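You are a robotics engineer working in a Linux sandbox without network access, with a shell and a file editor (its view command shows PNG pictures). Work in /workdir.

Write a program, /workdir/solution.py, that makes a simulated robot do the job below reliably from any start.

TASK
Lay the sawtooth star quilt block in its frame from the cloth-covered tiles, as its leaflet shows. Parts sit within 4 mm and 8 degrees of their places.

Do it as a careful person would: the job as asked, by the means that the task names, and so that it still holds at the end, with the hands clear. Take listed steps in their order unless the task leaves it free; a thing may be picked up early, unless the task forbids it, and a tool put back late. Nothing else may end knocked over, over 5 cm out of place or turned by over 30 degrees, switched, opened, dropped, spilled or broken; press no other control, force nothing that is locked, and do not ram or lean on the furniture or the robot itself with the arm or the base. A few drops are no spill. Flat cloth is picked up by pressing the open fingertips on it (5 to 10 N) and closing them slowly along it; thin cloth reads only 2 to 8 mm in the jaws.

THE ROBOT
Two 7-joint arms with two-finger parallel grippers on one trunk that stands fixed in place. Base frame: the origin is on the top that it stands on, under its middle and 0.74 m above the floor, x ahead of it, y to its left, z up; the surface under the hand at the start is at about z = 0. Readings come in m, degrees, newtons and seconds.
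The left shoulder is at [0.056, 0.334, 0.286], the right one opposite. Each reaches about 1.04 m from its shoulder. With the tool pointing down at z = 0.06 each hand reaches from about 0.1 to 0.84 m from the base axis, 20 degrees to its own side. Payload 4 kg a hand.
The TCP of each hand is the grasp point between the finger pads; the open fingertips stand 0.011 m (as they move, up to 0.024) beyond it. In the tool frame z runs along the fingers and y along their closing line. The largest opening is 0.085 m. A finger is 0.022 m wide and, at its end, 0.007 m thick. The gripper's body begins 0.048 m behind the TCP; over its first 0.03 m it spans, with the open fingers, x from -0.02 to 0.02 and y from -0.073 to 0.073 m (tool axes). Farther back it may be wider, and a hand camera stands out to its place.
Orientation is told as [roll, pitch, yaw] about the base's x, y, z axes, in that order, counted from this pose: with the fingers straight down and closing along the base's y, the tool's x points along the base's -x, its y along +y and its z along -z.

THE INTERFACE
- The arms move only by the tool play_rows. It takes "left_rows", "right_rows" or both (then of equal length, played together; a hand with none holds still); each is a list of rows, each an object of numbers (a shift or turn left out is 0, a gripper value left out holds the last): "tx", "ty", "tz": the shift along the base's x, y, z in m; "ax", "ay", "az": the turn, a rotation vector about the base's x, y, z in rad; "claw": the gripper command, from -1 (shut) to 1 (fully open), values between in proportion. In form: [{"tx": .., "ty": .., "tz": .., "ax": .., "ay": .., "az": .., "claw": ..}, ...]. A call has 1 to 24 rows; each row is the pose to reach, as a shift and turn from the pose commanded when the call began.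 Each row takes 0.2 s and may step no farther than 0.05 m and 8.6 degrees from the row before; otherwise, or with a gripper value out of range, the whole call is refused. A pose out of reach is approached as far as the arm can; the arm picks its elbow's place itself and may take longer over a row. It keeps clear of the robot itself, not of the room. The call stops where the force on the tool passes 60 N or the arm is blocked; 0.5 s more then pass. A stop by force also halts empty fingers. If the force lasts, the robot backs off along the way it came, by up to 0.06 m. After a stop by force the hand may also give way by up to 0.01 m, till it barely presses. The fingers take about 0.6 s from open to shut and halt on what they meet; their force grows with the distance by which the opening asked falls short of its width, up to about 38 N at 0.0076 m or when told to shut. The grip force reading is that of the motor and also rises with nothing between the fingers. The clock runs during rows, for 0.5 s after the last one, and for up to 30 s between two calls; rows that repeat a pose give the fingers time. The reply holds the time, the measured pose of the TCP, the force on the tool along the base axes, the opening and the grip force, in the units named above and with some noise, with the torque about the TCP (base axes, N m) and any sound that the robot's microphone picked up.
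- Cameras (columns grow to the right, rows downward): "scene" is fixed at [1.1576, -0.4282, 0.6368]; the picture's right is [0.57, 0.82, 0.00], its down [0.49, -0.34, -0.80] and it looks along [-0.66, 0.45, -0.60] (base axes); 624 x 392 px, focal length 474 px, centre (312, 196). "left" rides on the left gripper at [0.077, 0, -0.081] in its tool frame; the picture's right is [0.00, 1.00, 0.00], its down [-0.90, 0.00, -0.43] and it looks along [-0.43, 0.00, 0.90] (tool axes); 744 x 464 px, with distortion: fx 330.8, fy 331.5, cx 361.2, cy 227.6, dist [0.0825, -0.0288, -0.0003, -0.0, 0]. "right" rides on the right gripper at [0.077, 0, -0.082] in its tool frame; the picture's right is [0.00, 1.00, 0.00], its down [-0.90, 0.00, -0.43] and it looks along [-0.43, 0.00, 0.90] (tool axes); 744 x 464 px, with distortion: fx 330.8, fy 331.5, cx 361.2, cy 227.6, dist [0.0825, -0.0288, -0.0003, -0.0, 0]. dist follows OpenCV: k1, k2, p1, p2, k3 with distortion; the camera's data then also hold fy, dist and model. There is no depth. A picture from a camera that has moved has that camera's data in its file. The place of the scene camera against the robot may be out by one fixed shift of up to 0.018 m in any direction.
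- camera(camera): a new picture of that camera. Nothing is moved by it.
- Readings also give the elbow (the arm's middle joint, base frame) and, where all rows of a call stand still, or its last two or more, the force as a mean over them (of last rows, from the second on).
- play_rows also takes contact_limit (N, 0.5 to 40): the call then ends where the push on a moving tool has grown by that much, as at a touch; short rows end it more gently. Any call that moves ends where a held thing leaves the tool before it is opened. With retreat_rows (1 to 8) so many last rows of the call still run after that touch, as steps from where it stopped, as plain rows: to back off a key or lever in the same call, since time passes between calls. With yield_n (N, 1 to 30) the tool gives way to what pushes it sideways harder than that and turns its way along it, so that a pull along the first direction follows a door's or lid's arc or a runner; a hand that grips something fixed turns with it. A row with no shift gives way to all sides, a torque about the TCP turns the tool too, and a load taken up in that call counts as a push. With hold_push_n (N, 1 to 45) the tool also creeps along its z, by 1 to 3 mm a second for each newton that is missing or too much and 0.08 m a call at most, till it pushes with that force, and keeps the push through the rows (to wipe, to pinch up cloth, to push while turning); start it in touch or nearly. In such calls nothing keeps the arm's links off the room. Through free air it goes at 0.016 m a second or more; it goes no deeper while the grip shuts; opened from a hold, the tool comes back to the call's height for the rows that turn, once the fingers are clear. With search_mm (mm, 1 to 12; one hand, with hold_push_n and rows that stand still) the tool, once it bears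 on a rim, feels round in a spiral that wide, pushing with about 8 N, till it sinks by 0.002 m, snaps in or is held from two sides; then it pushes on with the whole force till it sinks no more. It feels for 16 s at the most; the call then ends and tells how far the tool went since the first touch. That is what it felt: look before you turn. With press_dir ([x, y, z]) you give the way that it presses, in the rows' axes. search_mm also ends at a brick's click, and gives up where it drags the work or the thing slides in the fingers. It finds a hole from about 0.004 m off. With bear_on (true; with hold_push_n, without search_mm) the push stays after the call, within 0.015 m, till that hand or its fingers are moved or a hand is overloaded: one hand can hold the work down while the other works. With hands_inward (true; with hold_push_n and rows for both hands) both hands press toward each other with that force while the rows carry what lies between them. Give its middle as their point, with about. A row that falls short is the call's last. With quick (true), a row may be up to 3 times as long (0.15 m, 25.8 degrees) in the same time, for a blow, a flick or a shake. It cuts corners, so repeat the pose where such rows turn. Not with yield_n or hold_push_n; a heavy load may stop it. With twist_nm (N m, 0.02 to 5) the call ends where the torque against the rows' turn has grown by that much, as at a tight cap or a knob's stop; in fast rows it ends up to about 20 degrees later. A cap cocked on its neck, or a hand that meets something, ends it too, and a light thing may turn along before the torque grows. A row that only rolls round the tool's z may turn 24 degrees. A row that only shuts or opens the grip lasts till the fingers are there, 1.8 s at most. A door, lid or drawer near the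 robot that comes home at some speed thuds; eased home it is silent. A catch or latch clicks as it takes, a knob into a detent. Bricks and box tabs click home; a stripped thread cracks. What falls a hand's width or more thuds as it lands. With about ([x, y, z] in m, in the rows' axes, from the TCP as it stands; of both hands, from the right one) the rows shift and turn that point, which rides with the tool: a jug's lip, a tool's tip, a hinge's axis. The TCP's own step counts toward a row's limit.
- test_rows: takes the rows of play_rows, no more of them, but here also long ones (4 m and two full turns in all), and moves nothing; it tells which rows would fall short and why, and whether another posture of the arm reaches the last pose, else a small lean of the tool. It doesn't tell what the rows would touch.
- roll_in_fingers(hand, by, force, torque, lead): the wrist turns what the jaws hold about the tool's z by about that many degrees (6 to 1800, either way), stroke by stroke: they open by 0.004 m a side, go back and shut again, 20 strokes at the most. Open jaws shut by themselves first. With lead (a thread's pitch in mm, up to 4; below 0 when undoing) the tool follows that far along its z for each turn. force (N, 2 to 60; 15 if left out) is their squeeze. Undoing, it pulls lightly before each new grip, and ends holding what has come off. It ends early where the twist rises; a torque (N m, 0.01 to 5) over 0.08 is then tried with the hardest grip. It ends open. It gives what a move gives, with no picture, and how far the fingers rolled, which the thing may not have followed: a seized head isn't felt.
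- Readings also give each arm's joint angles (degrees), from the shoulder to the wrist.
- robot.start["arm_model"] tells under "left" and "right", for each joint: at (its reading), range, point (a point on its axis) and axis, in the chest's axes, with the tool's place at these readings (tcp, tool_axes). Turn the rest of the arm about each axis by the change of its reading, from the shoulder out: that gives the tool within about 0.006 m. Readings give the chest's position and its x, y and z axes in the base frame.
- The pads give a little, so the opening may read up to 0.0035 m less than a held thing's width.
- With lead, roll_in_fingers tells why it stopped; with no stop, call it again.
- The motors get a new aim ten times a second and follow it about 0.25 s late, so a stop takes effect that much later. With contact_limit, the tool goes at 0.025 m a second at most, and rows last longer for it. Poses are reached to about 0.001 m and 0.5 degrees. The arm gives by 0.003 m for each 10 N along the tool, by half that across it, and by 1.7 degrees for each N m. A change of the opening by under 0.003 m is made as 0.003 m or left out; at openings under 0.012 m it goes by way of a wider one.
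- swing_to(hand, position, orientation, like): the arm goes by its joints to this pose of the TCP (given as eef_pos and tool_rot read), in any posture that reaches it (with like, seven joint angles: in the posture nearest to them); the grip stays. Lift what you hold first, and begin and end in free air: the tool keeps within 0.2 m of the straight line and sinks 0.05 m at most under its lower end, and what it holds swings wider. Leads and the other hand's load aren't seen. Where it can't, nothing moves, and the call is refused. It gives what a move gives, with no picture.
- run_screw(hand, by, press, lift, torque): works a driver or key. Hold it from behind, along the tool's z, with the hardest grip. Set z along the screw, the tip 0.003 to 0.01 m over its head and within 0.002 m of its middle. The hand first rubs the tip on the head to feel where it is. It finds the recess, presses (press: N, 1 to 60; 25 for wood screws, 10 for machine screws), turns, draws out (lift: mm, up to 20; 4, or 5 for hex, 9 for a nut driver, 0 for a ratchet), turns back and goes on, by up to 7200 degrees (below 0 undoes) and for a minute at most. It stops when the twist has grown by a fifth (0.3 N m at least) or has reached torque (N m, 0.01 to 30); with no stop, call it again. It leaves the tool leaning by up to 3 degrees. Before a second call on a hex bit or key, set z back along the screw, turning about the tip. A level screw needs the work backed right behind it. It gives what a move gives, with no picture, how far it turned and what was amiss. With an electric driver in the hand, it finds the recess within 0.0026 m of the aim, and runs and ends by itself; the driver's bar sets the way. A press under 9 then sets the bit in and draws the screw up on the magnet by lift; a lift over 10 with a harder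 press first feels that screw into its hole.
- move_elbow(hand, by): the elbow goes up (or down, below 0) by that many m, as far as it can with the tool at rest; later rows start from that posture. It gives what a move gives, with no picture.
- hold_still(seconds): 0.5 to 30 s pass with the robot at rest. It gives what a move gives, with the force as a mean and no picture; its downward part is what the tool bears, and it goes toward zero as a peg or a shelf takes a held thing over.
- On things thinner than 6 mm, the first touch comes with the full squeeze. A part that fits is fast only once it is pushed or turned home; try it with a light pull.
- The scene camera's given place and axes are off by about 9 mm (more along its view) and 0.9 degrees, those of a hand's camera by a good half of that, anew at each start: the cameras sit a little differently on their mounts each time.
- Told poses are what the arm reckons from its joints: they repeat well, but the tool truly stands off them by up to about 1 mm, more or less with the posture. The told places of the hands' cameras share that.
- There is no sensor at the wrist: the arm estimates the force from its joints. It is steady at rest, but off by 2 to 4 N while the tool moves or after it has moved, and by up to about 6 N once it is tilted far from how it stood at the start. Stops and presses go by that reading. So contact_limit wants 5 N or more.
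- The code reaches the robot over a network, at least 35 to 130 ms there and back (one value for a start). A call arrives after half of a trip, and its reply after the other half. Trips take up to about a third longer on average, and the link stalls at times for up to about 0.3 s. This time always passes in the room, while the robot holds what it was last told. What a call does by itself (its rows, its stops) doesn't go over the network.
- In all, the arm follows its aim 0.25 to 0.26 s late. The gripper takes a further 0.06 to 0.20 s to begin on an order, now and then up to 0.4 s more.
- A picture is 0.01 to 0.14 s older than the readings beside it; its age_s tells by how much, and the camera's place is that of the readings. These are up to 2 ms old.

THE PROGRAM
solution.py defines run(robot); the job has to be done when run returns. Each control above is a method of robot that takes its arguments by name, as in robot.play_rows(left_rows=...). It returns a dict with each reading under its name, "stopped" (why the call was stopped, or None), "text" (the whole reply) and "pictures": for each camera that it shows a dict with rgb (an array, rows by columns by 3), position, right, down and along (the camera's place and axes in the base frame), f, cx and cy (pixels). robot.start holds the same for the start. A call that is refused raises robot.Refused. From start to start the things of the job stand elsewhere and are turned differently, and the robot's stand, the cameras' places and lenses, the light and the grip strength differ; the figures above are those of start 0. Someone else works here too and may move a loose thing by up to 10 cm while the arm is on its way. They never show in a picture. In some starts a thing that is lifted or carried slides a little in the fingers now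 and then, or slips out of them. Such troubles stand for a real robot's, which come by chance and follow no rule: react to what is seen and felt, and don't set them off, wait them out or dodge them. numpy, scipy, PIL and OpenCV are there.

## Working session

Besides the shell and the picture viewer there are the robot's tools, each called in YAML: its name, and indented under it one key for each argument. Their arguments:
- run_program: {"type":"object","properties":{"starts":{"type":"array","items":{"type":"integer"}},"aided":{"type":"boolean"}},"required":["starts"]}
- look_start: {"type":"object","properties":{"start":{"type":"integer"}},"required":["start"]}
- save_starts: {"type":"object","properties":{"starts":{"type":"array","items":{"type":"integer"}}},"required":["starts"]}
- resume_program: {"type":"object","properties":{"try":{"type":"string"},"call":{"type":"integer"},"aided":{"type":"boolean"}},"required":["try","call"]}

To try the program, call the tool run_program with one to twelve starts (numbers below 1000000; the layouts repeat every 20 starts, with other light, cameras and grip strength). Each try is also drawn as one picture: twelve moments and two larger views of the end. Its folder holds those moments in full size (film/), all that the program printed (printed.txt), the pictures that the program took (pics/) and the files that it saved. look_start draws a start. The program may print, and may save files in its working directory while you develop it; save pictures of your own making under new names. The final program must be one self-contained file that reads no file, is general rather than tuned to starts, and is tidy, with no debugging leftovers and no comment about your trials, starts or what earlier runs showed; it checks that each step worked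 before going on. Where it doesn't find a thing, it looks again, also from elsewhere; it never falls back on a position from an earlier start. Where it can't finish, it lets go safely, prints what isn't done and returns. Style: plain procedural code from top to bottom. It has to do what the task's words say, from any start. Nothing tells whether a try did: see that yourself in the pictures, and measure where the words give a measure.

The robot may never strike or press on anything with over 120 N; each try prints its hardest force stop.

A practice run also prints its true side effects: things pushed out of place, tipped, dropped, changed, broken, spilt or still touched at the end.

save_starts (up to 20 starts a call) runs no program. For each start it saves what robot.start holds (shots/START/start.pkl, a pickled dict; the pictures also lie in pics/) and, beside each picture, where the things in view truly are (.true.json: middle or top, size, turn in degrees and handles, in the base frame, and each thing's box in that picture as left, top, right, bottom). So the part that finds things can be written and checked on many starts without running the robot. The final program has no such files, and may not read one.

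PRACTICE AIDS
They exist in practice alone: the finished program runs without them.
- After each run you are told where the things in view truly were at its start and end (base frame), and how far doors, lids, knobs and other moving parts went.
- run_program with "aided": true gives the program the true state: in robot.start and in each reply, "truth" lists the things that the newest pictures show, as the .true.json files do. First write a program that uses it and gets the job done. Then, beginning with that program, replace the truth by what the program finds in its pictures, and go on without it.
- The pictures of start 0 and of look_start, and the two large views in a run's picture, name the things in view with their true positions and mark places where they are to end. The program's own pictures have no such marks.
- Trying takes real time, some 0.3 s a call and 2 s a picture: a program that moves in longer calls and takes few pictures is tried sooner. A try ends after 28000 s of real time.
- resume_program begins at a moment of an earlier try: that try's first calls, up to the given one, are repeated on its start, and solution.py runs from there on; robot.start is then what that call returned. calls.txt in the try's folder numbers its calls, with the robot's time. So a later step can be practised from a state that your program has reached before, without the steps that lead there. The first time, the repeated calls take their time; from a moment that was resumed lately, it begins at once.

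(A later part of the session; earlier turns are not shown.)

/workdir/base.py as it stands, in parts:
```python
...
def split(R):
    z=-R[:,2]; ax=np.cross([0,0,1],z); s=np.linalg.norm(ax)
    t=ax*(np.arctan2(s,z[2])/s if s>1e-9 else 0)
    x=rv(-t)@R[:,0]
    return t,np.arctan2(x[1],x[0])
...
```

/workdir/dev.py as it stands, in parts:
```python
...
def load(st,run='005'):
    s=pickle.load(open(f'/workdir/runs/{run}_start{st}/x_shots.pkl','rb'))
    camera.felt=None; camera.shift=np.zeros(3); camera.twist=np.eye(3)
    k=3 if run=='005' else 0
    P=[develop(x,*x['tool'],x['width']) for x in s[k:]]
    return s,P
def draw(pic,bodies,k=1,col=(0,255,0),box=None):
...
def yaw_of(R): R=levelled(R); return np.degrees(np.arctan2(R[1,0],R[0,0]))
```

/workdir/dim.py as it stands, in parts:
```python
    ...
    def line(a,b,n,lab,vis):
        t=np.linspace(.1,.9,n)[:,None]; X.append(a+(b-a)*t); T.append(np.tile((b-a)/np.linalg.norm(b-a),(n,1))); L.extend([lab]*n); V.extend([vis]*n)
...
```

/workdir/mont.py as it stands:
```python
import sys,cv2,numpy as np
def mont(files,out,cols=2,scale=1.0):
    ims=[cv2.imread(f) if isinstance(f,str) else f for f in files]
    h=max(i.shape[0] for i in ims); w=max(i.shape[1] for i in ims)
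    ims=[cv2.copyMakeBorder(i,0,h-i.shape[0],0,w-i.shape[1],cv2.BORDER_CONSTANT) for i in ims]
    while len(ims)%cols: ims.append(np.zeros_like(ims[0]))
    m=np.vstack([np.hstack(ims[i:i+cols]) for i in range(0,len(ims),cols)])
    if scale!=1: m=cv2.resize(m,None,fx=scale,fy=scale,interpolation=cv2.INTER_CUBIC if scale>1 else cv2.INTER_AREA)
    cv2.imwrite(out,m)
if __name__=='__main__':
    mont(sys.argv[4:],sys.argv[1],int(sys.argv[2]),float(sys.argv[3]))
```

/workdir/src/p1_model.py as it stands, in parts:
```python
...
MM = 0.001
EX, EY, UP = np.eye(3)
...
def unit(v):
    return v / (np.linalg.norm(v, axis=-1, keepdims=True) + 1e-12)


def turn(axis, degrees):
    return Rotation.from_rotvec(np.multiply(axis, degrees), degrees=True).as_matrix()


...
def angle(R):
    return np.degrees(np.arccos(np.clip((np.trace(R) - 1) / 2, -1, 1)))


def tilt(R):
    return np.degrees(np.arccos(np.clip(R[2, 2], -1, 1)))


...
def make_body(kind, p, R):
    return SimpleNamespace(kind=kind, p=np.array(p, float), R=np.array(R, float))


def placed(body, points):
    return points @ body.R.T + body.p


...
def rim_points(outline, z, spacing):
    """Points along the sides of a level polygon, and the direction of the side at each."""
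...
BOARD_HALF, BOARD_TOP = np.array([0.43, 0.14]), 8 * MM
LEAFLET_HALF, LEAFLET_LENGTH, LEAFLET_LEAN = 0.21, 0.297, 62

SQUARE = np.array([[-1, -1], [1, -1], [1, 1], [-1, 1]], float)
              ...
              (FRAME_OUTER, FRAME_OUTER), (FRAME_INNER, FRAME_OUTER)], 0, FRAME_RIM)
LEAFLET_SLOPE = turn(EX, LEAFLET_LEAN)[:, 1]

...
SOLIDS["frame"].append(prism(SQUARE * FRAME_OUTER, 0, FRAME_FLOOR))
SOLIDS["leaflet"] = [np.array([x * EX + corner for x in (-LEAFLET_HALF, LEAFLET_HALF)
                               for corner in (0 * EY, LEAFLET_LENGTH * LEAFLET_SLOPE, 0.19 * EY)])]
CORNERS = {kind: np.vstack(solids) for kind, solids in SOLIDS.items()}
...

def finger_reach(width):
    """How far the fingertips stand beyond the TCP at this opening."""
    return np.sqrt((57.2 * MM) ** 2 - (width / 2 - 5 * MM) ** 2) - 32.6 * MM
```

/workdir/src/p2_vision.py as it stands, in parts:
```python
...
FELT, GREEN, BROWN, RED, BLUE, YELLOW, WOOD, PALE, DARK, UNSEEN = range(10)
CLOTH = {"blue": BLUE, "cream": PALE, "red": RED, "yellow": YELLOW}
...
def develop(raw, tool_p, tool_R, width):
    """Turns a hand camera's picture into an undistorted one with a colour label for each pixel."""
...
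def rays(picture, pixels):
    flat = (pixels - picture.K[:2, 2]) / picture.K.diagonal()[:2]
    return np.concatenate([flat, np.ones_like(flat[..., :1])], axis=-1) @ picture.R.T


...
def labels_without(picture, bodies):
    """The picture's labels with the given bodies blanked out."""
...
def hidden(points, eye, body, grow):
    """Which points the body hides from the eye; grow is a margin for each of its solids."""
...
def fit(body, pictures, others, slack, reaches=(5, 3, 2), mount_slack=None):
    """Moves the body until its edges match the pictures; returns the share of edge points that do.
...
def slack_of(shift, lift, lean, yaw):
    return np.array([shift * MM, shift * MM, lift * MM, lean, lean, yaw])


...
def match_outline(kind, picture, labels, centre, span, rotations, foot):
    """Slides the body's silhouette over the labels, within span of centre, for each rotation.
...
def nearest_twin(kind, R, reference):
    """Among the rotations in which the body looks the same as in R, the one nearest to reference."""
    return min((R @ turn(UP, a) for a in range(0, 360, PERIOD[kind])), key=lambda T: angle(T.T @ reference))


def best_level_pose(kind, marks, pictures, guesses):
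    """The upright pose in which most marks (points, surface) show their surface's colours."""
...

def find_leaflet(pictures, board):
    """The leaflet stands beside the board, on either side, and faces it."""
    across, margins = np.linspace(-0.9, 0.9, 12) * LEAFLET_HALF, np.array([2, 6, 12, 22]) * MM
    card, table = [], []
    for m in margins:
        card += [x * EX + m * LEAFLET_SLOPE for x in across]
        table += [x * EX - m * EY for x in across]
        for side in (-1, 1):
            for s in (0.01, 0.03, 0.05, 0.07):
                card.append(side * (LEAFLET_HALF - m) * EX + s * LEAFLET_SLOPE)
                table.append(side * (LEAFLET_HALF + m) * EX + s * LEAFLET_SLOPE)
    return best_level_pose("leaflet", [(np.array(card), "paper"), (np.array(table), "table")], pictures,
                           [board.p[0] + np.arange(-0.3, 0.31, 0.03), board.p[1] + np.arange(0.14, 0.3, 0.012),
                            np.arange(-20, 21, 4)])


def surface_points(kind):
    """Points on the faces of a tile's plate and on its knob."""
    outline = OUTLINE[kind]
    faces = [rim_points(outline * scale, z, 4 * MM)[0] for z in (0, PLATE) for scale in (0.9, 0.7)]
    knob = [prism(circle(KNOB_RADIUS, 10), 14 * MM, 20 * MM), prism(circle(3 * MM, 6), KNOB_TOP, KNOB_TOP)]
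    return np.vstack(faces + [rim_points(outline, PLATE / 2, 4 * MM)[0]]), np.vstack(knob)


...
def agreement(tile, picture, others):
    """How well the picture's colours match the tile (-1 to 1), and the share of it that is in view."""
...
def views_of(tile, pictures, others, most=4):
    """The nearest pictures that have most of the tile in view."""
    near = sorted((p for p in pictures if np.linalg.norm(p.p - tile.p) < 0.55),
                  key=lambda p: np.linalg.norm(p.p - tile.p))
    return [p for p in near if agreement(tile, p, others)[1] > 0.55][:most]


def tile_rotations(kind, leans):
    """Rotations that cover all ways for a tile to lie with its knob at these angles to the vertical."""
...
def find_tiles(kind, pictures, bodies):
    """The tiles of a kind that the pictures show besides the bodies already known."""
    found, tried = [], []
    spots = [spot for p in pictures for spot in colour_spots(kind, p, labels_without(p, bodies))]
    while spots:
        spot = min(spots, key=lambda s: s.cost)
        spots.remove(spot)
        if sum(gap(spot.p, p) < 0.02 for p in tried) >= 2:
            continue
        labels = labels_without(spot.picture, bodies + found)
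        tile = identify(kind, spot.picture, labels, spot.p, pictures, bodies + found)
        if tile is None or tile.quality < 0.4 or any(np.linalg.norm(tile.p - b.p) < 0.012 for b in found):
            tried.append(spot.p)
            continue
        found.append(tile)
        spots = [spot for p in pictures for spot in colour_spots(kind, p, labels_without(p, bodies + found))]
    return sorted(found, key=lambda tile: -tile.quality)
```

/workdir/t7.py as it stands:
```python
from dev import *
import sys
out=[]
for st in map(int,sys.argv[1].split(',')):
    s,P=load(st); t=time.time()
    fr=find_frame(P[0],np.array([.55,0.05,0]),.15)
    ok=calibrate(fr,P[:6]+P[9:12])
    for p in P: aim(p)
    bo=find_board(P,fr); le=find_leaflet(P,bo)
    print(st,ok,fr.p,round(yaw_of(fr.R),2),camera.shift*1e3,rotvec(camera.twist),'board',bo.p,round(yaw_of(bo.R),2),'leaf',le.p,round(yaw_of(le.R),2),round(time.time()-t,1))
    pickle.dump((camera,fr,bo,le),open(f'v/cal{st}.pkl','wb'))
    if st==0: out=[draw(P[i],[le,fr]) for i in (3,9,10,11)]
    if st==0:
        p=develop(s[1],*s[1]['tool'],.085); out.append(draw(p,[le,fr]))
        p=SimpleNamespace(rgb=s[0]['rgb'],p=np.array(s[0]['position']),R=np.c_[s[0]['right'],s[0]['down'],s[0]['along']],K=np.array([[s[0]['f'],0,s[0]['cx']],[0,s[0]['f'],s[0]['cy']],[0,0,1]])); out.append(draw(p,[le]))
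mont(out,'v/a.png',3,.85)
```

View /workdir/v/a.png

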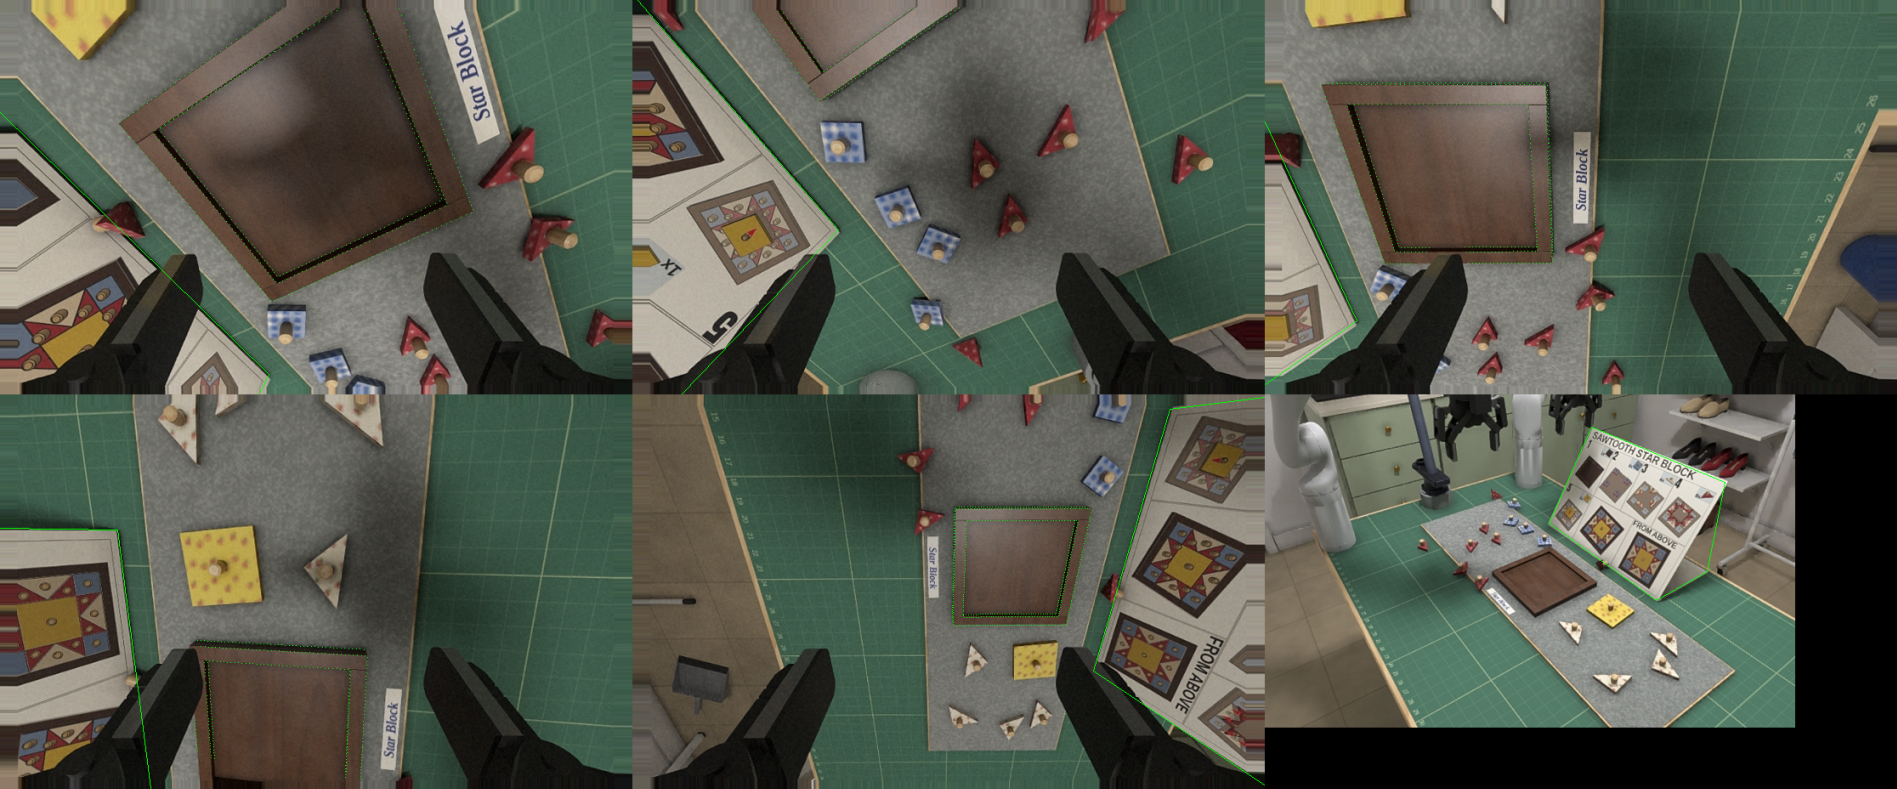

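```bash
cd /workdir && cat > t8.py <<'E'
from dev import *
for st in (0,4,18):
    s,P=load(st); c,fr,bo,le=pickle.load(open(f'v/cal{st}.pkl','rb')); camera.__dict__.update(c.__dict__)
    P.append(develop(s[1],*s[1]['tool'],.085))
    for p in P: aim(p)
    EDGES['card']=np.array(rim_points(np.array([[-.21,0],[.21,0],[.21,.297],[-.21,.297]]),0,.004)); PLANES['card']=[]
    b=make_body('card',le.p+[0,0,.003],le.R@turn(EX,61))
    for k in range(2): q=fit(b,P,[],slack_of(5,5,3,2),(10,6,4,3,2))
    print(st,q,b.p,tilt(b.R),yaw_of(b.R), 'top',placed(b,np.array([0,.297,0])))
E
python t8.py
cat > t9.py <<'E'
from dev import *
import sys
names={'large square tile':'yellow','small square tile':'blue','small triangle tile':'red','large triangle tile':'cream'}
out=[]
for st in map(int,sys.argv[1].split(',')):
    s,P=load(st); c,fr,bo,le=pickle.load(open(f'v/cal{st}.pkl','rb')); camera.__dict__.update(c.__dict__)
    for p in P: aim(p)
    T={}
    for x in s:
        for t in x['truth']:
            if t['name'] in names: T[tuple(t['centre'][:2])]=t
    B=[fr,le]; t0=time.time(); line=[]
    for kind in ('yellow','red','blue','cream'):
        F=find_tiles(kind,P,B); B+=F[:COUNT[kind]]
        for b in F:
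            c=placed(b,(CORNERS[kind].min(0)+CORNERS[kind].max(0))/2)
            t=min((t for t in T.values() if names[t['name']]==kind),key=lambda t:gap(t['centre'],c))
            e=(c-t['centre'])*1e3; dy=(np.degrees(np.arctan2(b.R[1,0],b.R[0,0]))-t['yaw']+PERIOD[kind]/2)%PERIOD[kind]-PERIOD[kind]/2
            bad=np.linalg.norm(e)>2 or abs(tilt(b.R)-t['tilt'])>3 or (t['tilt']==0 and abs(dy)>2) or b.quality<.65
            if bad: print('  ',kind,b.p,'q',round(b.quality,2),'tilt',round(tilt(b.R)),t['tilt'],'e',e.round(1),round(dy,1),len(b.views)); out+=[draw(v,[b],3,box=(b.p,300)) for v in (b.views*2)[:2]]
            else: line.append([np.linalg.norm(e),abs(tilt(b.R)-t['tilt']),b.quality])
        if len(F)!=COUNT[kind]: print('  COUNT',kind,len(F))
    print(st,round(time.time()-t0,1),len(line),np.mean(line,0),np.max(line,0))
    pickle.dump([make_body(b.kind,b.p,b.R) for b in B],open(f'v/bodies{st}.pkl','wb'))
if out: mont(out[:36],'v/a.png',6)
E
python t9.py 0,2,4,11,12,18
```

```text
0 0.9643527204502814 [0.5405 0.2081 0.0061] 60.274155698605654 0.022157888870420295 top [0.5411 0.3554 0.2641]
4 0.9850249584026622 [0.5402 0.2082 0.0061] 60.14981753045576 -0.05302808895090385 top [0.5404 0.356  0.2637]
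18 0.9664902998236331 [0.5309 0.2078 0.006 ] 60.123080452837904 0.6443951662558639 top [0.5293 0.3558 0.2635]Traceback (most recent call last):
  File "/workdir/t9.py", line 14, in <module>
    F=find_tiles(kind,P,B); B+=F[:COUNT[kind]]
  File "/workdir/src/p2_vision.py", line 473, in find_tiles
    spots.remove(spot)
    ~~~~~~~~~~~~^^^^^^
ValueError: The truth value of an array with more than one element is ambiguous. Use a.any() or a.all()
```

View /workdir/v/a.png

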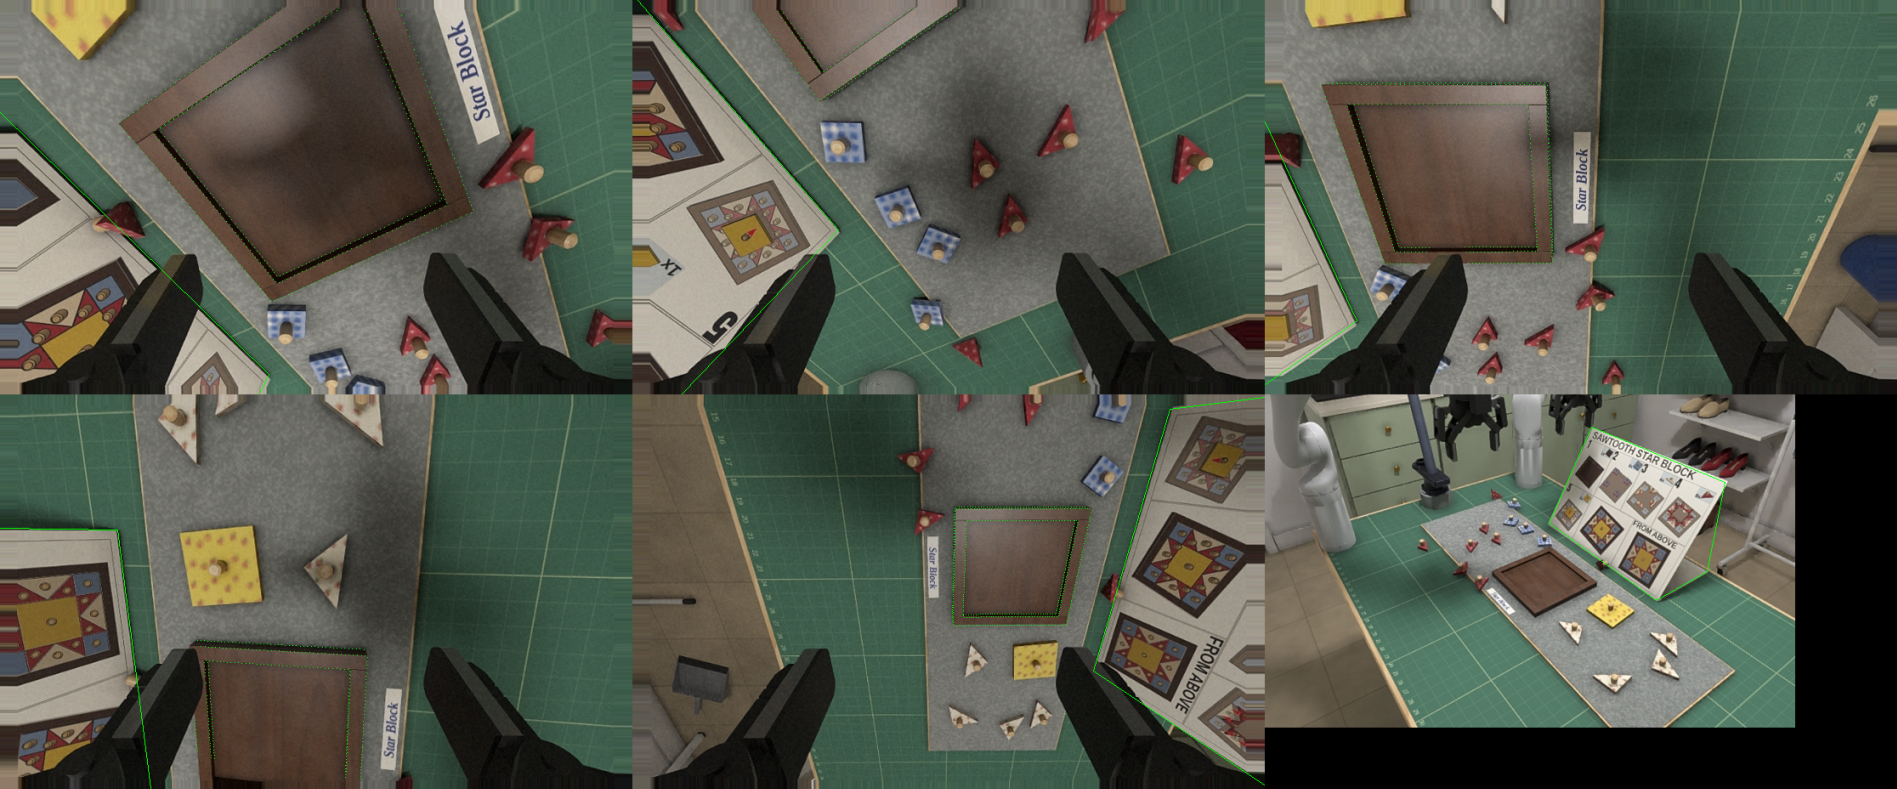

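```bash
cd /workdir && python - <<'E'
s=open('src/p1_model.py').read()
s=s.replace("LEAFLET_HALF, LEAFLET_LENGTH, LEAFLET_LEAN = 0.21, 0.297, 62","CARD_HALF, CARD_LENGTH, CARD_LEAN, CARD_FOOT, CARD_DEPTH = 0.21, 0.297, 60, 6 * MM, 0.19")
s=s.replace("LEAFLET_SLOPE = turn(EX, LEAFLET_LEAN)[:, 1]",'''CARD = make_body("card", CARD_FOOT * UP, turn(EX, CARD_LEAN))
CARD_OUTLINE = (SQUARE + [0, 1]) * [CARD_HALF, CARD_LENGTH / 2]''')
s=s.replace('''SOLIDS["leaflet"] = [np.array([x * EX + corner for x in (-LEAFLET_HALF, LEAFLET_HALF)
                               for corner in (0 * EY, LEAFLET_LENGTH * LEAFLET_SLOPE, 0.19 * EY)])]''','''SOLIDS["leaflet"] = [np.r_[placed(CARD, np.c_[CARD_OUTLINE, np.zeros(4)]),
                           np.c_[(SQUARE + [0, 1]) * [CARD_HALF, CARD_DEPTH / 2], np.zeros(4)]]]''')
s=s.replace('''

def finger_reach''','''EDGES["leaflet"] = np.array(rim_points(CARD_OUTLINE, 0, 4 * MM)) @ CARD.R.T + [[CARD.p], [0 * UP]]


def finger_reach''')
open('src/p1_model.py','w').write(s)
s=open('src/p2_vision.py').read()
a=s.index('def find_leaflet'); b=s.index('def surface_points')
s=s[:a]+'''def find_leaflet(pictures, board):
    """The leaflet stands along the board's left side and faces it."""
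    across, card, table = np.linspace(-0.9, 0.9, 12) * CARD_HALF, [], []
    for margin in np.array([2, 6, 12, 22]) * MM:
        card += [(x, margin, 0) for x in across]
        table += [(x, 3 * MM - margin, 0) for x in across]
        card += [(side * (CARD_HALF - margin), y, 0) for side in (-1, 1) for y in (0.01, 0.03, 0.05, 0.07)]
        table += [placed(CARD, np.array([side * (CARD_HALF + margin), y, 0]))
                  for side in (-1, 1) for y in (0.01, 0.03, 0.05, 0.07)]
    marks = [(placed(CARD, np.array(card)), "paper"), (np.array(table), "table")]
    leaflet = best_level_pose("leaflet", marks, pictures, [
        board.p[0] + np.arange(-0.3, 0.31, 0.03), board.p[1] + np.arange(0.14, 0.3, 0.012), np.arange(-20, 21, 4)])
    fit(leaflet, pictures, [], slack_of(4, 0.01, 0.01, 1), (6, 4, 2))
    return leaflet


'''+s[b:]
s=s.replace('''        spot = min(spots, key=lambda s: s.cost)
        spots.remove(spot)
''','''        spot = spots.pop(np.argmin([s.cost for s in spots]))
''')
open('src/p2_vision.py','w').write(s)
E
python t7.py 0,2,4,11,12,18 | cut -c95-; python t9.py 0,2,4,11,12,18
```

```text
403 0.0353 0.    ] 0.0 leaf [0.5406 0.2082 0.    ] -0.0 2.1
[0.5411 0.0354 0.    ] 0.09 leaf [0.5404 0.2082 0.    ] 0.09 2.0
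5396 0.0354 0.    ] 0.0 leaf [0.5401 0.2084 0.    ] -0.04 1.8
 [0.4944 0.0337 0.    ] -0.38 leaf [ 0.4906  0.2076 -0.    ] 0.01 1.8
8 0.0341 0.    ] 0.24 leaf [0.5405 0.2076 0.    ] -0.03 1.9
.534 0.032 0.   ] -1.34 leaf [ 0.5309  0.2079 -0.    ] 0.65 1.9
Still running in the background as job /tmp/bash_jobs.1000/2b2e01635958 (pid 1932).
```

```bash
cat /tmp/bash_jobs.1000/2b2e01635958/stdout | tail -20; kill -- -$(cat /tmp/bash_jobs.1000/2b2e01635958/pid); cd /workdir; cat > t10.py <<'E'
from dev import *
import sys
st=0
s,P=load(st); c,fr,bo,le=pickle.load(open(f'v/cal{st}.pkl','rb')); camera.__dict__.update(c.__dict__)
for p in P: aim(p)
idf=identify
def identify(kind,pic,labels,centre,pics,others):
    t=time.time(); r=idf(kind,pic,labels,centre,pics,others); print(kind,centre,[p is pic for p in P].index(True),None if r is None else (r.p,round(tilt(r.R)),round(r.quality,2),len(r.views)),round(time.time()-t,1),flush=True); return r
import dev; dev.identify=identify
B=[fr,le]
for kind in ('yellow','red','blue','cream'): B+=find_tiles(kind,P,B)
E
timeout 100 python t10.py
```

```text
403 0.0353 0.    ] 0.0 leaf [0.5406 0.2082 0.    ] -0.0 2.1
[0.5411 0.0354 0.    ] 0.09 leaf [0.5404 0.2082 0.    ] 0.09 2.0
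5396 0.0354 0.    ] 0.0 leaf [0.5401 0.2084 0.    ] -0.04 1.8
 [0.4944 0.0337 0.    ] -0.38 leaf [ 0.4906  0.2076 -0.    ] 0.01 1.8
8 0.0341 0.    ] 0.24 leaf [0.5405 0.2076 0.    ] -0.03 1.9
.534 0.032 0.   ] -1.34 leaf [ 0.5309  0.2079 -0.    ] 0.65 1.9
yellow [0.7167 0.0903 0.012 ] 11 (array([0.715 , 0.0904, 0.0082]), 0, np.float64(0.93), 4) 0.1
red [0.2573 0.0357 0.012 ] 8 (array([0.2535, 0.0334, 0.0086]), 0, np.float64(0.91), 4) 0.1
red [ 0.4668 -0.097   0.012 ] 3 (array([ 0.4625, -0.0989,  0.008 ]), 0, np.float64(0.9), 4) 0.1
red [ 0.3856 -0.1052  0.012 ] 6 (array([ 0.3884, -0.1062,  0.0077]), 17, np.float64(0.88), 4) 0.1
red [ 0.3139 -0.0408  0.012 ] 6 (array([ 0.3098, -0.0415,  0.0075]), 1, np.float64(0.95), 4) 0.1
red [0.5746 0.1873 0.012 ] 3 (array([0.5758, 0.1869, 0.0137]), 97, np.float64(0.48), 3) 3.4
red [0.3257 0.0357 0.012 ] 9 (array([0.3223, 0.0338, 0.0074]), 1, np.float64(0.85), 4) 0.2
red [ 0.2277 -0.1391  0.012 ] 6 (array([ 0.2217, -0.1449,  0.0006]), 1, np.float64(0.94), 4) 0.2
red [0.0901 0.1731 0.012 ] 8 (array([0.0946, 0.1703, 0.0128]), 105, np.float64(0.88), 3) 2.4
blue [0.4089 0.1362 0.012 ] 2 (array([0.4086, 0.1363, 0.0085]), 0, np.float64(0.93), 4) 0.2
blue [0.3269 0.1315 0.012 ] 9 (array([0.3257, 0.1315, 0.0086]), 0, np.float64(0.86), 4) 0.2
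blue [0.2664 0.1188 0.012 ] 9 (array([0.2647, 0.1197, 0.0083]), 1, np.float64(0.91), 3) 0.2
blue [0.1824 0.183  0.012 ] 8 (array([0.179 , 0.1844, 0.0065]), 14, np.float64(0.94), 3) 0.1
blue [ 0.3241 -0.3773  0.012 ] 5 (array([ 0.3376, -0.37  ,  0.0286]), 149, np.float64(0.56), 1) 1.4
cream [ 0.5717 -0.0843  0.012 ] 1 (array([ 0.5629, -0.0682,  0.0221]), 102, np.float64(0.05), 4) 3.5
cream [ 0.5431 -0.0866  0.012 ] 3 (array([ 0.5281, -0.077 ,  0.0231]), 77, np.float64(0.25), 4) 3.4
cream [ 0.7142 -0.0188  0.012 ] 11 (array([ 0.7146, -0.0147,  0.0084]), 1, np.float64(0.8), 4) 0.2
cream [ 0.5717 -0.0843  0.012 ] 1 (array([ 0.5629, -0.0682,  0.0221]), 102, np.float64(0.05), 4) 3.9
cream [ 0.5431 -0.0866  0.012 ] 3 (array([ 0.5281, -0.077 ,  0.0231]), 77, np.float64(0.25), 4) 3.7
cream [0.4605 0.1708 0.012 ] 2 (array([0.4386, 0.1929, 0.0432]), 70, np.float64(0.41), 4) 3.8
cream [0.4605 0.1708 0.012 ] 2 (array([0.4263, 0.2038, 0.0418]), 132, np.float64(0.35), 4) 3.5
cream [ 0.273 -0.102  0.012] 6 (array([ 0.2423, -0.0871,  0.0054]), 25, np.float64(0.0), 4) 3.4
cream [ 0.1937 -0.1021  0.012 ] 7 (array([ 0.2191, -0.1294,  0.0013]), 8, np.float64(0.0), 4) 3.3
cream [0.6269 0.1708 0.012 ] 1 (array([0.6044, 0.2052, 0.0384]), 131, np.float64(0.25), 4) 3.5
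cream [ 0.8548 -0.0394  0.012 ] 12 (array([ 0.8577, -0.0413,  0.0095]), 5, np.float64(0.86), 3) 0.1
cream [0.4605 0.1708 0.012 ] 2 (array([0.4263, 0.2038, 0.0418]), 132, np.float64(0.35), 4) 3.6
cream [ 0.273 -0.102  0.012] 6 (array([ 0.2423, -0.0871,  0.0054]), 25, np.float64(0.0), 4) 3.4
cream [ 0.1937 -0.1021  0.012 ] 7 (array([ 0.2191, -0.1294,  0.0013]), 8, np.float64(0.0), 4) 2.9
cream [0.6269 0.1708 0.012 ] 1 (array([0.6044, 0.2052, 0.0384]), 131, np.float64(0.25), 4) 3.4
cream [0.8829 0.0661 0.012 ] 13 (array([0.883 , 0.0626, 0.0073]), 1, np.float64(0.8), 2) 0.1
cream [ 0.6002 -0.093   0.012 ] 0 (array([ 0.571 , -0.0886, -0.0011]), 5, np.float64(0.0), 4) 3.4
cream [ 0.8652 -0.0616  0.012 ] 12 (array([ 0.8576, -0.0412,  0.0091]), 3, np.float64(1.0), 1) 0.1
cream [0.8488 0.1197 0.012 ] 13 (array([0.8502, 0.1225, 0.008 ]), 1, np.float64(0.85), 4) 0.2
cream [ 0.6002 -0.093   0.012 ] 0 (array([ 0.571 , -0.0886, -0.0011]), 5, np.float64(0.0), 4) 3.5
cream [ 0.8652 -0.0616  0.012 ] 12 (array([ 0.8576, -0.0412,  0.0091]), 3, np.float64(1.0), 1) 0.1
cream [ 0.6582 -0.097   0.012 ] 11 (array([ 0.625 , -0.1212,  0.0104]), 45, np.float64(0.0), 4) 3.5
cream [0.9513 0.0474 0.012 ] 13 (array([0.9528, 0.0384, 0.0014]), 12, np.float64(0.0), 2) 2.8
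cream [ 0.5064 -0.0881  0.012 ] 5 (array([ 0.5203, -0.0908,  0.0194]), 132, np.float64(0.04), 4) 3.1
cream [ 0.3099 -0.0991  0.012 ] 0 (array([ 0.2778, -0.0786,  0.0053]), 6, np.float64(0.0), 4) 4.0
cream [ 0.297 -0.101  0.012] 10 (array([ 0.268 , -0.0873,  0.0041]), 24, np.float64(0.0), 4) 3.9
cream [ 0.1162 -0.371   0.012 ] 7 (array([ 0.1301, -0.3655,  0.0207]), 18, np.float64(0.56), 1) 3.0
cream [ 0.6582 -0.097   0.012 ] 11 (array([ 0.625 , -0.1212,  0.0104]), 45, np.float64(0.0), 4) 3.2
cream [0.9513 0.0474 0.012 ] 13 (array([0.9528, 0.0384, 0.0014]), 12, np.float64(0.0), 2) 2.6
cream [ 0.5064 -0.0881  0.012 ] 5 (array([ 0.5203, -0.0908,  0.0194]), 132, np.float64(0.04), 4) 3.1
cream [ 0.253 -0.378  0.012] 5 (array([ 0.2784, -0.37  ,  0.0159]), 21, np.float64(0.62), 1) 3.6
cream [ 0.1735 -0.3908  0.012 ] 6 (array([ 0.2064, -0.3596,  0.0316]), 127, np.float64(0.42), 1) 3.4
```

```bash
cd /workdir && python - <<'E'
s=open('src/p2_vision.py').read()
a=s.index('def identify')
s=s[:a]+'''def rate(tile, pictures, others):
    """Fits the tile to the pictures and notes how well it matches them, from 0 to 1."""
    share = fit(tile, pictures, others, slack_of(3, 3, 8, 8), (3, 2))
    colours = np.mean([agreement(tile, picture, others)[0] for picture in pictures])
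    resting = -4 * MM < placed(tile, CORNERS[tile.kind])[:, 2].min() < 0.03
    tile.quality, tile.views = share * np.clip(colours / 0.7, 0, 1) * resting, pictures


def identify(kind, spot, pictures, others, leans):
    """The tile that fits best at a spot of its colour."""
    picture, radius = spot.picture, np.linalg.norm(OUTLINE[kind], axis=1).max()
    matches = match_outline(kind, picture, labels_without(picture, others), spot.p, 0.7 * radius,
                            tile_rotations(kind, leans), 4 * MM)
    reach = round(2 + 2.5 * MM * picture.K[0, 0] / np.linalg.norm(picture.p - spot.p))
    tried, tiles = [], []
    for _, tile in matches[:150]:
        if any(angle(nearest_twin(kind, tile.R, R).T @ R) < 25 for R in tried):
            continue
        tried.append(tile.R)
        fit(tile, [picture], others, slack_of(4, 3, 8, 10), (reach, reach, 3))
        views = views_of(tile, pictures, others) or [picture]
        fit(tile, views, others, slack_of(4, 4, 10, 10), (7, 5, 4))
        rate(tile, views, others)
        tiles.append(tile)
        if len(tiles) == (3 if max(leans) < 30 else 10) or (tile.quality > 0.8 and len(views) > 1):
            break
    return max(tiles, key=lambda tile: tile.quality)


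def colour_spots(kind, picture, bodies):
    """Places on the table where the picture has a tile's worth of the kind's colour."""
    labels = labels_without(picture, bodies)
    mask = np.uint8(np.isin(labels, [PALE, WOOD] if kind == "cream" else CLOTH[kind]))
    mask = cv2.morphologyEx(mask, cv2.MORPH_OPEN, np.ones((2, 2)))
    mask = cv2.morphologyEx(mask, cv2.MORPH_CLOSE, np.ones((5, 5)))
    thickness = cv2.distanceTransform(mask, cv2.DIST_L2, 3)
    _, parts, stats, centres = cv2.connectedComponentsWithStats(np.uint8(thickness > 2.2))
    for i in np.flatnonzero(stats[1:, cv2.CC_STAT_AREA] > 20) + 1:
        ray = rays(picture, centres[i])
        depth = (BOARD_TOP + PLATE / 2 - picture.p[2]) / min(ray[2], -1e-6)
        point, pixel = picture.p + ray * depth, depth / picture.K[0, 0]
        if depth > 0.5 or not (-0.03 < point[0] < 1.08 and abs(point[1]) < 0.4):
            continue
        part = cv2.dilate(np.uint8(parts == i), np.ones((5, 5)))
        size = part.sum() * pixel ** 2 / cv2.contourArea(np.float32(OUTLINE[kind]))
        around = np.bincount(picture.labels[cv2.dilate(part, np.ones((11, 11))) > part], minlength=10)
        on_table = around[[FELT, GREEN]].sum() + around[BROWN] * any(
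            body.kind == "frame" and gap(body.p, point) < 0.14 for body in bodies)
        if 0.25 < size < 5 and thickness[parts == i].max() * pixel > 3.5 * MM and on_table > 0.15 * around.sum():
            cost = np.linalg.norm(ray) * depth + around[UNSEEN] / around.sum() + 0.1 * max(0, 0.8 - size)
            yield SimpleNamespace(picture=picture, p=point, cost=cost)


def find_tiles(kind, wanted, pictures, bodies):
    """Up to so many tiles of a kind that the pictures show besides the known bodies, best first."""
    sure, doubtful = [], []
    for leans in ((0,), (20,), (45, 70, 90, 108), (128, 155, 180)):
        spots = [spot for picture in pictures for spot in colour_spots(kind, picture, bodies + sure)]
        tried = []
        for spot in sorted(spots, key=lambda spot: spot.cost):
            if len(sure) == wanted or len(tried) == 2 * wanted + 8:
                break
            if sum(gap(spot.p, p) < 0.03 for p in tried) >= 2 or any(covers(tile, spot) for tile in sure):
                continue
            tile = identify(kind, spot, pictures, bodies + sure, leans)
            if tile.quality > 0.7 and len(tile.views) > 1 and not any(same_place(tile, other) for other in sure):
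                sure.append(tile)
            else:
                tried.append(spot.p)
                doubtful.append(tile)
    for tile in sorted(doubtful, key=lambda tile: -tile.quality * min(len(tile.views), 1.5)):
        if len(sure) < wanted and tile.quality > 0.4 and not any(same_place(tile, other) for other in sure):
            sure.append(tile)
    return sure


def covers(tile, spot):
    return hidden(spot.p[None] - 0.05 * unit(spot.picture.p - spot.p), spot.picture.p, tile, 2 * MM)[0]


def same_place(a, b):
    return np.linalg.norm(placed(a, PLATE * UP) - placed(b, PLATE * UP)) < 0.018
'''
open('src/p2_vision.py','w').write(s)
E
sed -i 's/F=find_tiles(kind,P,B)/F=find_tiles(kind,COUNT[kind],P,B)/' t9.py; timeout 500 python t9.py 0,2,4,11,12,18
```

```text
   red [ 0.3098 -0.0415  0.0075] q 0.95 tilt 1 0 e [-10.4 -77.1  -0.6] -22.0 4
   red [0.5751 0.1862 0.0108] q 0.85 tilt 81 0 e [243.  157.8  -0.7] 146.0 3
0 9.4 15 [0.9278 0.6387 0.8861] [1.4608 2.8638 0.9391]
   red [0.3923 0.0333 0.0086] q 0.79 tilt 1 0 e [67.5  1.1  0.7] 6.9 4
   red [ 0.4776 -0.0735  0.0088] q 0.94 tilt 0 21 e [157.   63.9   9.8] -117.9 4
   cream [0.8134 0.0503 0.0108] q 0.75 tilt 1 0 e [0.7 0.1 2.8] 0.2 3
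   cream [ 0.8677 -0.0604  0.0081] q 0.97 tilt 5 0 e [-0.4  0.8 -0.2] 0.1 1
2 41.9 13 [0.8314 0.3829 0.899 ] [1.353  1.296  0.9645]
   red [0.3918 0.0337 0.0083] q 0.92 tilt 0 0 e [135.1 -46.5   0.3] 74.0 4
   red [ 0.176  -0.085   0.0088] q 0.88 tilt 2 0 e [-82.9 -43.1   1.1] 31.5 4
   cream [ 0.5404 -0.3598  0.0297] q 0.68 tilt 125 0 e [-175.  -360.3    3.9] 4.6 2
   cream [ 0.2688 -0.3777  0.0177] q 0.51 tilt 113 0 e [-445.1 -378.9   -5.4] 10.2 2
4 53.6 13 [0.9333 0.4606 0.8664] [1.4392 1.8664 0.9856]
   red [ 0.3723 -0.098   0.0088] q 0.92 tilt 0 0 e [-11.1 110.2   8.8] -133.7 4
   red [0.4869 0.158  0.0091] q 0.91 tilt 0 0 e [114.3 130.8   1.1] -159.0 4
   cream [ 0.2795 -0.3773  0.0203] q 0.68 tilt 133 0 e [-529.1 -318.8   -7.3] -71.5 2
   cream [ 1.092  -0.2172  0.0028] q 1.0 tilt 5 0 e [ 289.3 -147.2   -5.5] -156.0 1
   cream [ 1.0696 -0.2097  0.0316] q 1.0 tilt 43 0 e [ 267.9 -132.9   20.8] 160.4 1
   cream [ 0.8105 -0.0713  0.0083] q 0.65 tilt 1 0 e [ 0.4 -0.1  0.2] 0.6 3
11 52.1 11 [0.7618 0.6243 0.8535] [1.1245 1.4253 0.9091]
   red [0.4092 0.0808 0.0089] q 0.9 tilt 1 0 e [69.3 -8.3  1. ] -111.0 4
   red [ 0.413 -0.124  0.004] q 0.94 tilt 18 0 e [ 34.1 -69.7  -2.2] -46.0 4
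   red [0.1148 0.0785 0.0058] q 0.73 tilt 20 23 e [ 0.6 -0.5 -0.4] -0.5 3
   cream [0.8249 0.0018 0.0093] q 0.82 tilt 7 0 e [-0.  -0.7  0.9] -0.4 3
12 6.7 13 [0.9037 0.4393 0.9005] [1.0904 1.5672 0.9578]
   red [ 0.1781 -0.1159  0.0006] q 0.88 tilt 1 0 e [ 71.8 -75.4  -7.6] 16.2 4
   red [0.3997 0.0583 0.0086] q 0.89 tilt 1 85 e [ -26.5 -143.     2.7] 81.5 4
   cream [0.8902 0.0485 0.0101] q 0.93 tilt 0 0 e [-0.  -0.7  2.1] -0.1 2
   cream [0.857  0.1738 0.0076] q 0.74 tilt 12 12 e [ 0.1 -0.4  2.1] 0.3 3
18 6.5 13 [0.792  0.6742 0.9028] [1.2958 1.1002 0.9545]
```

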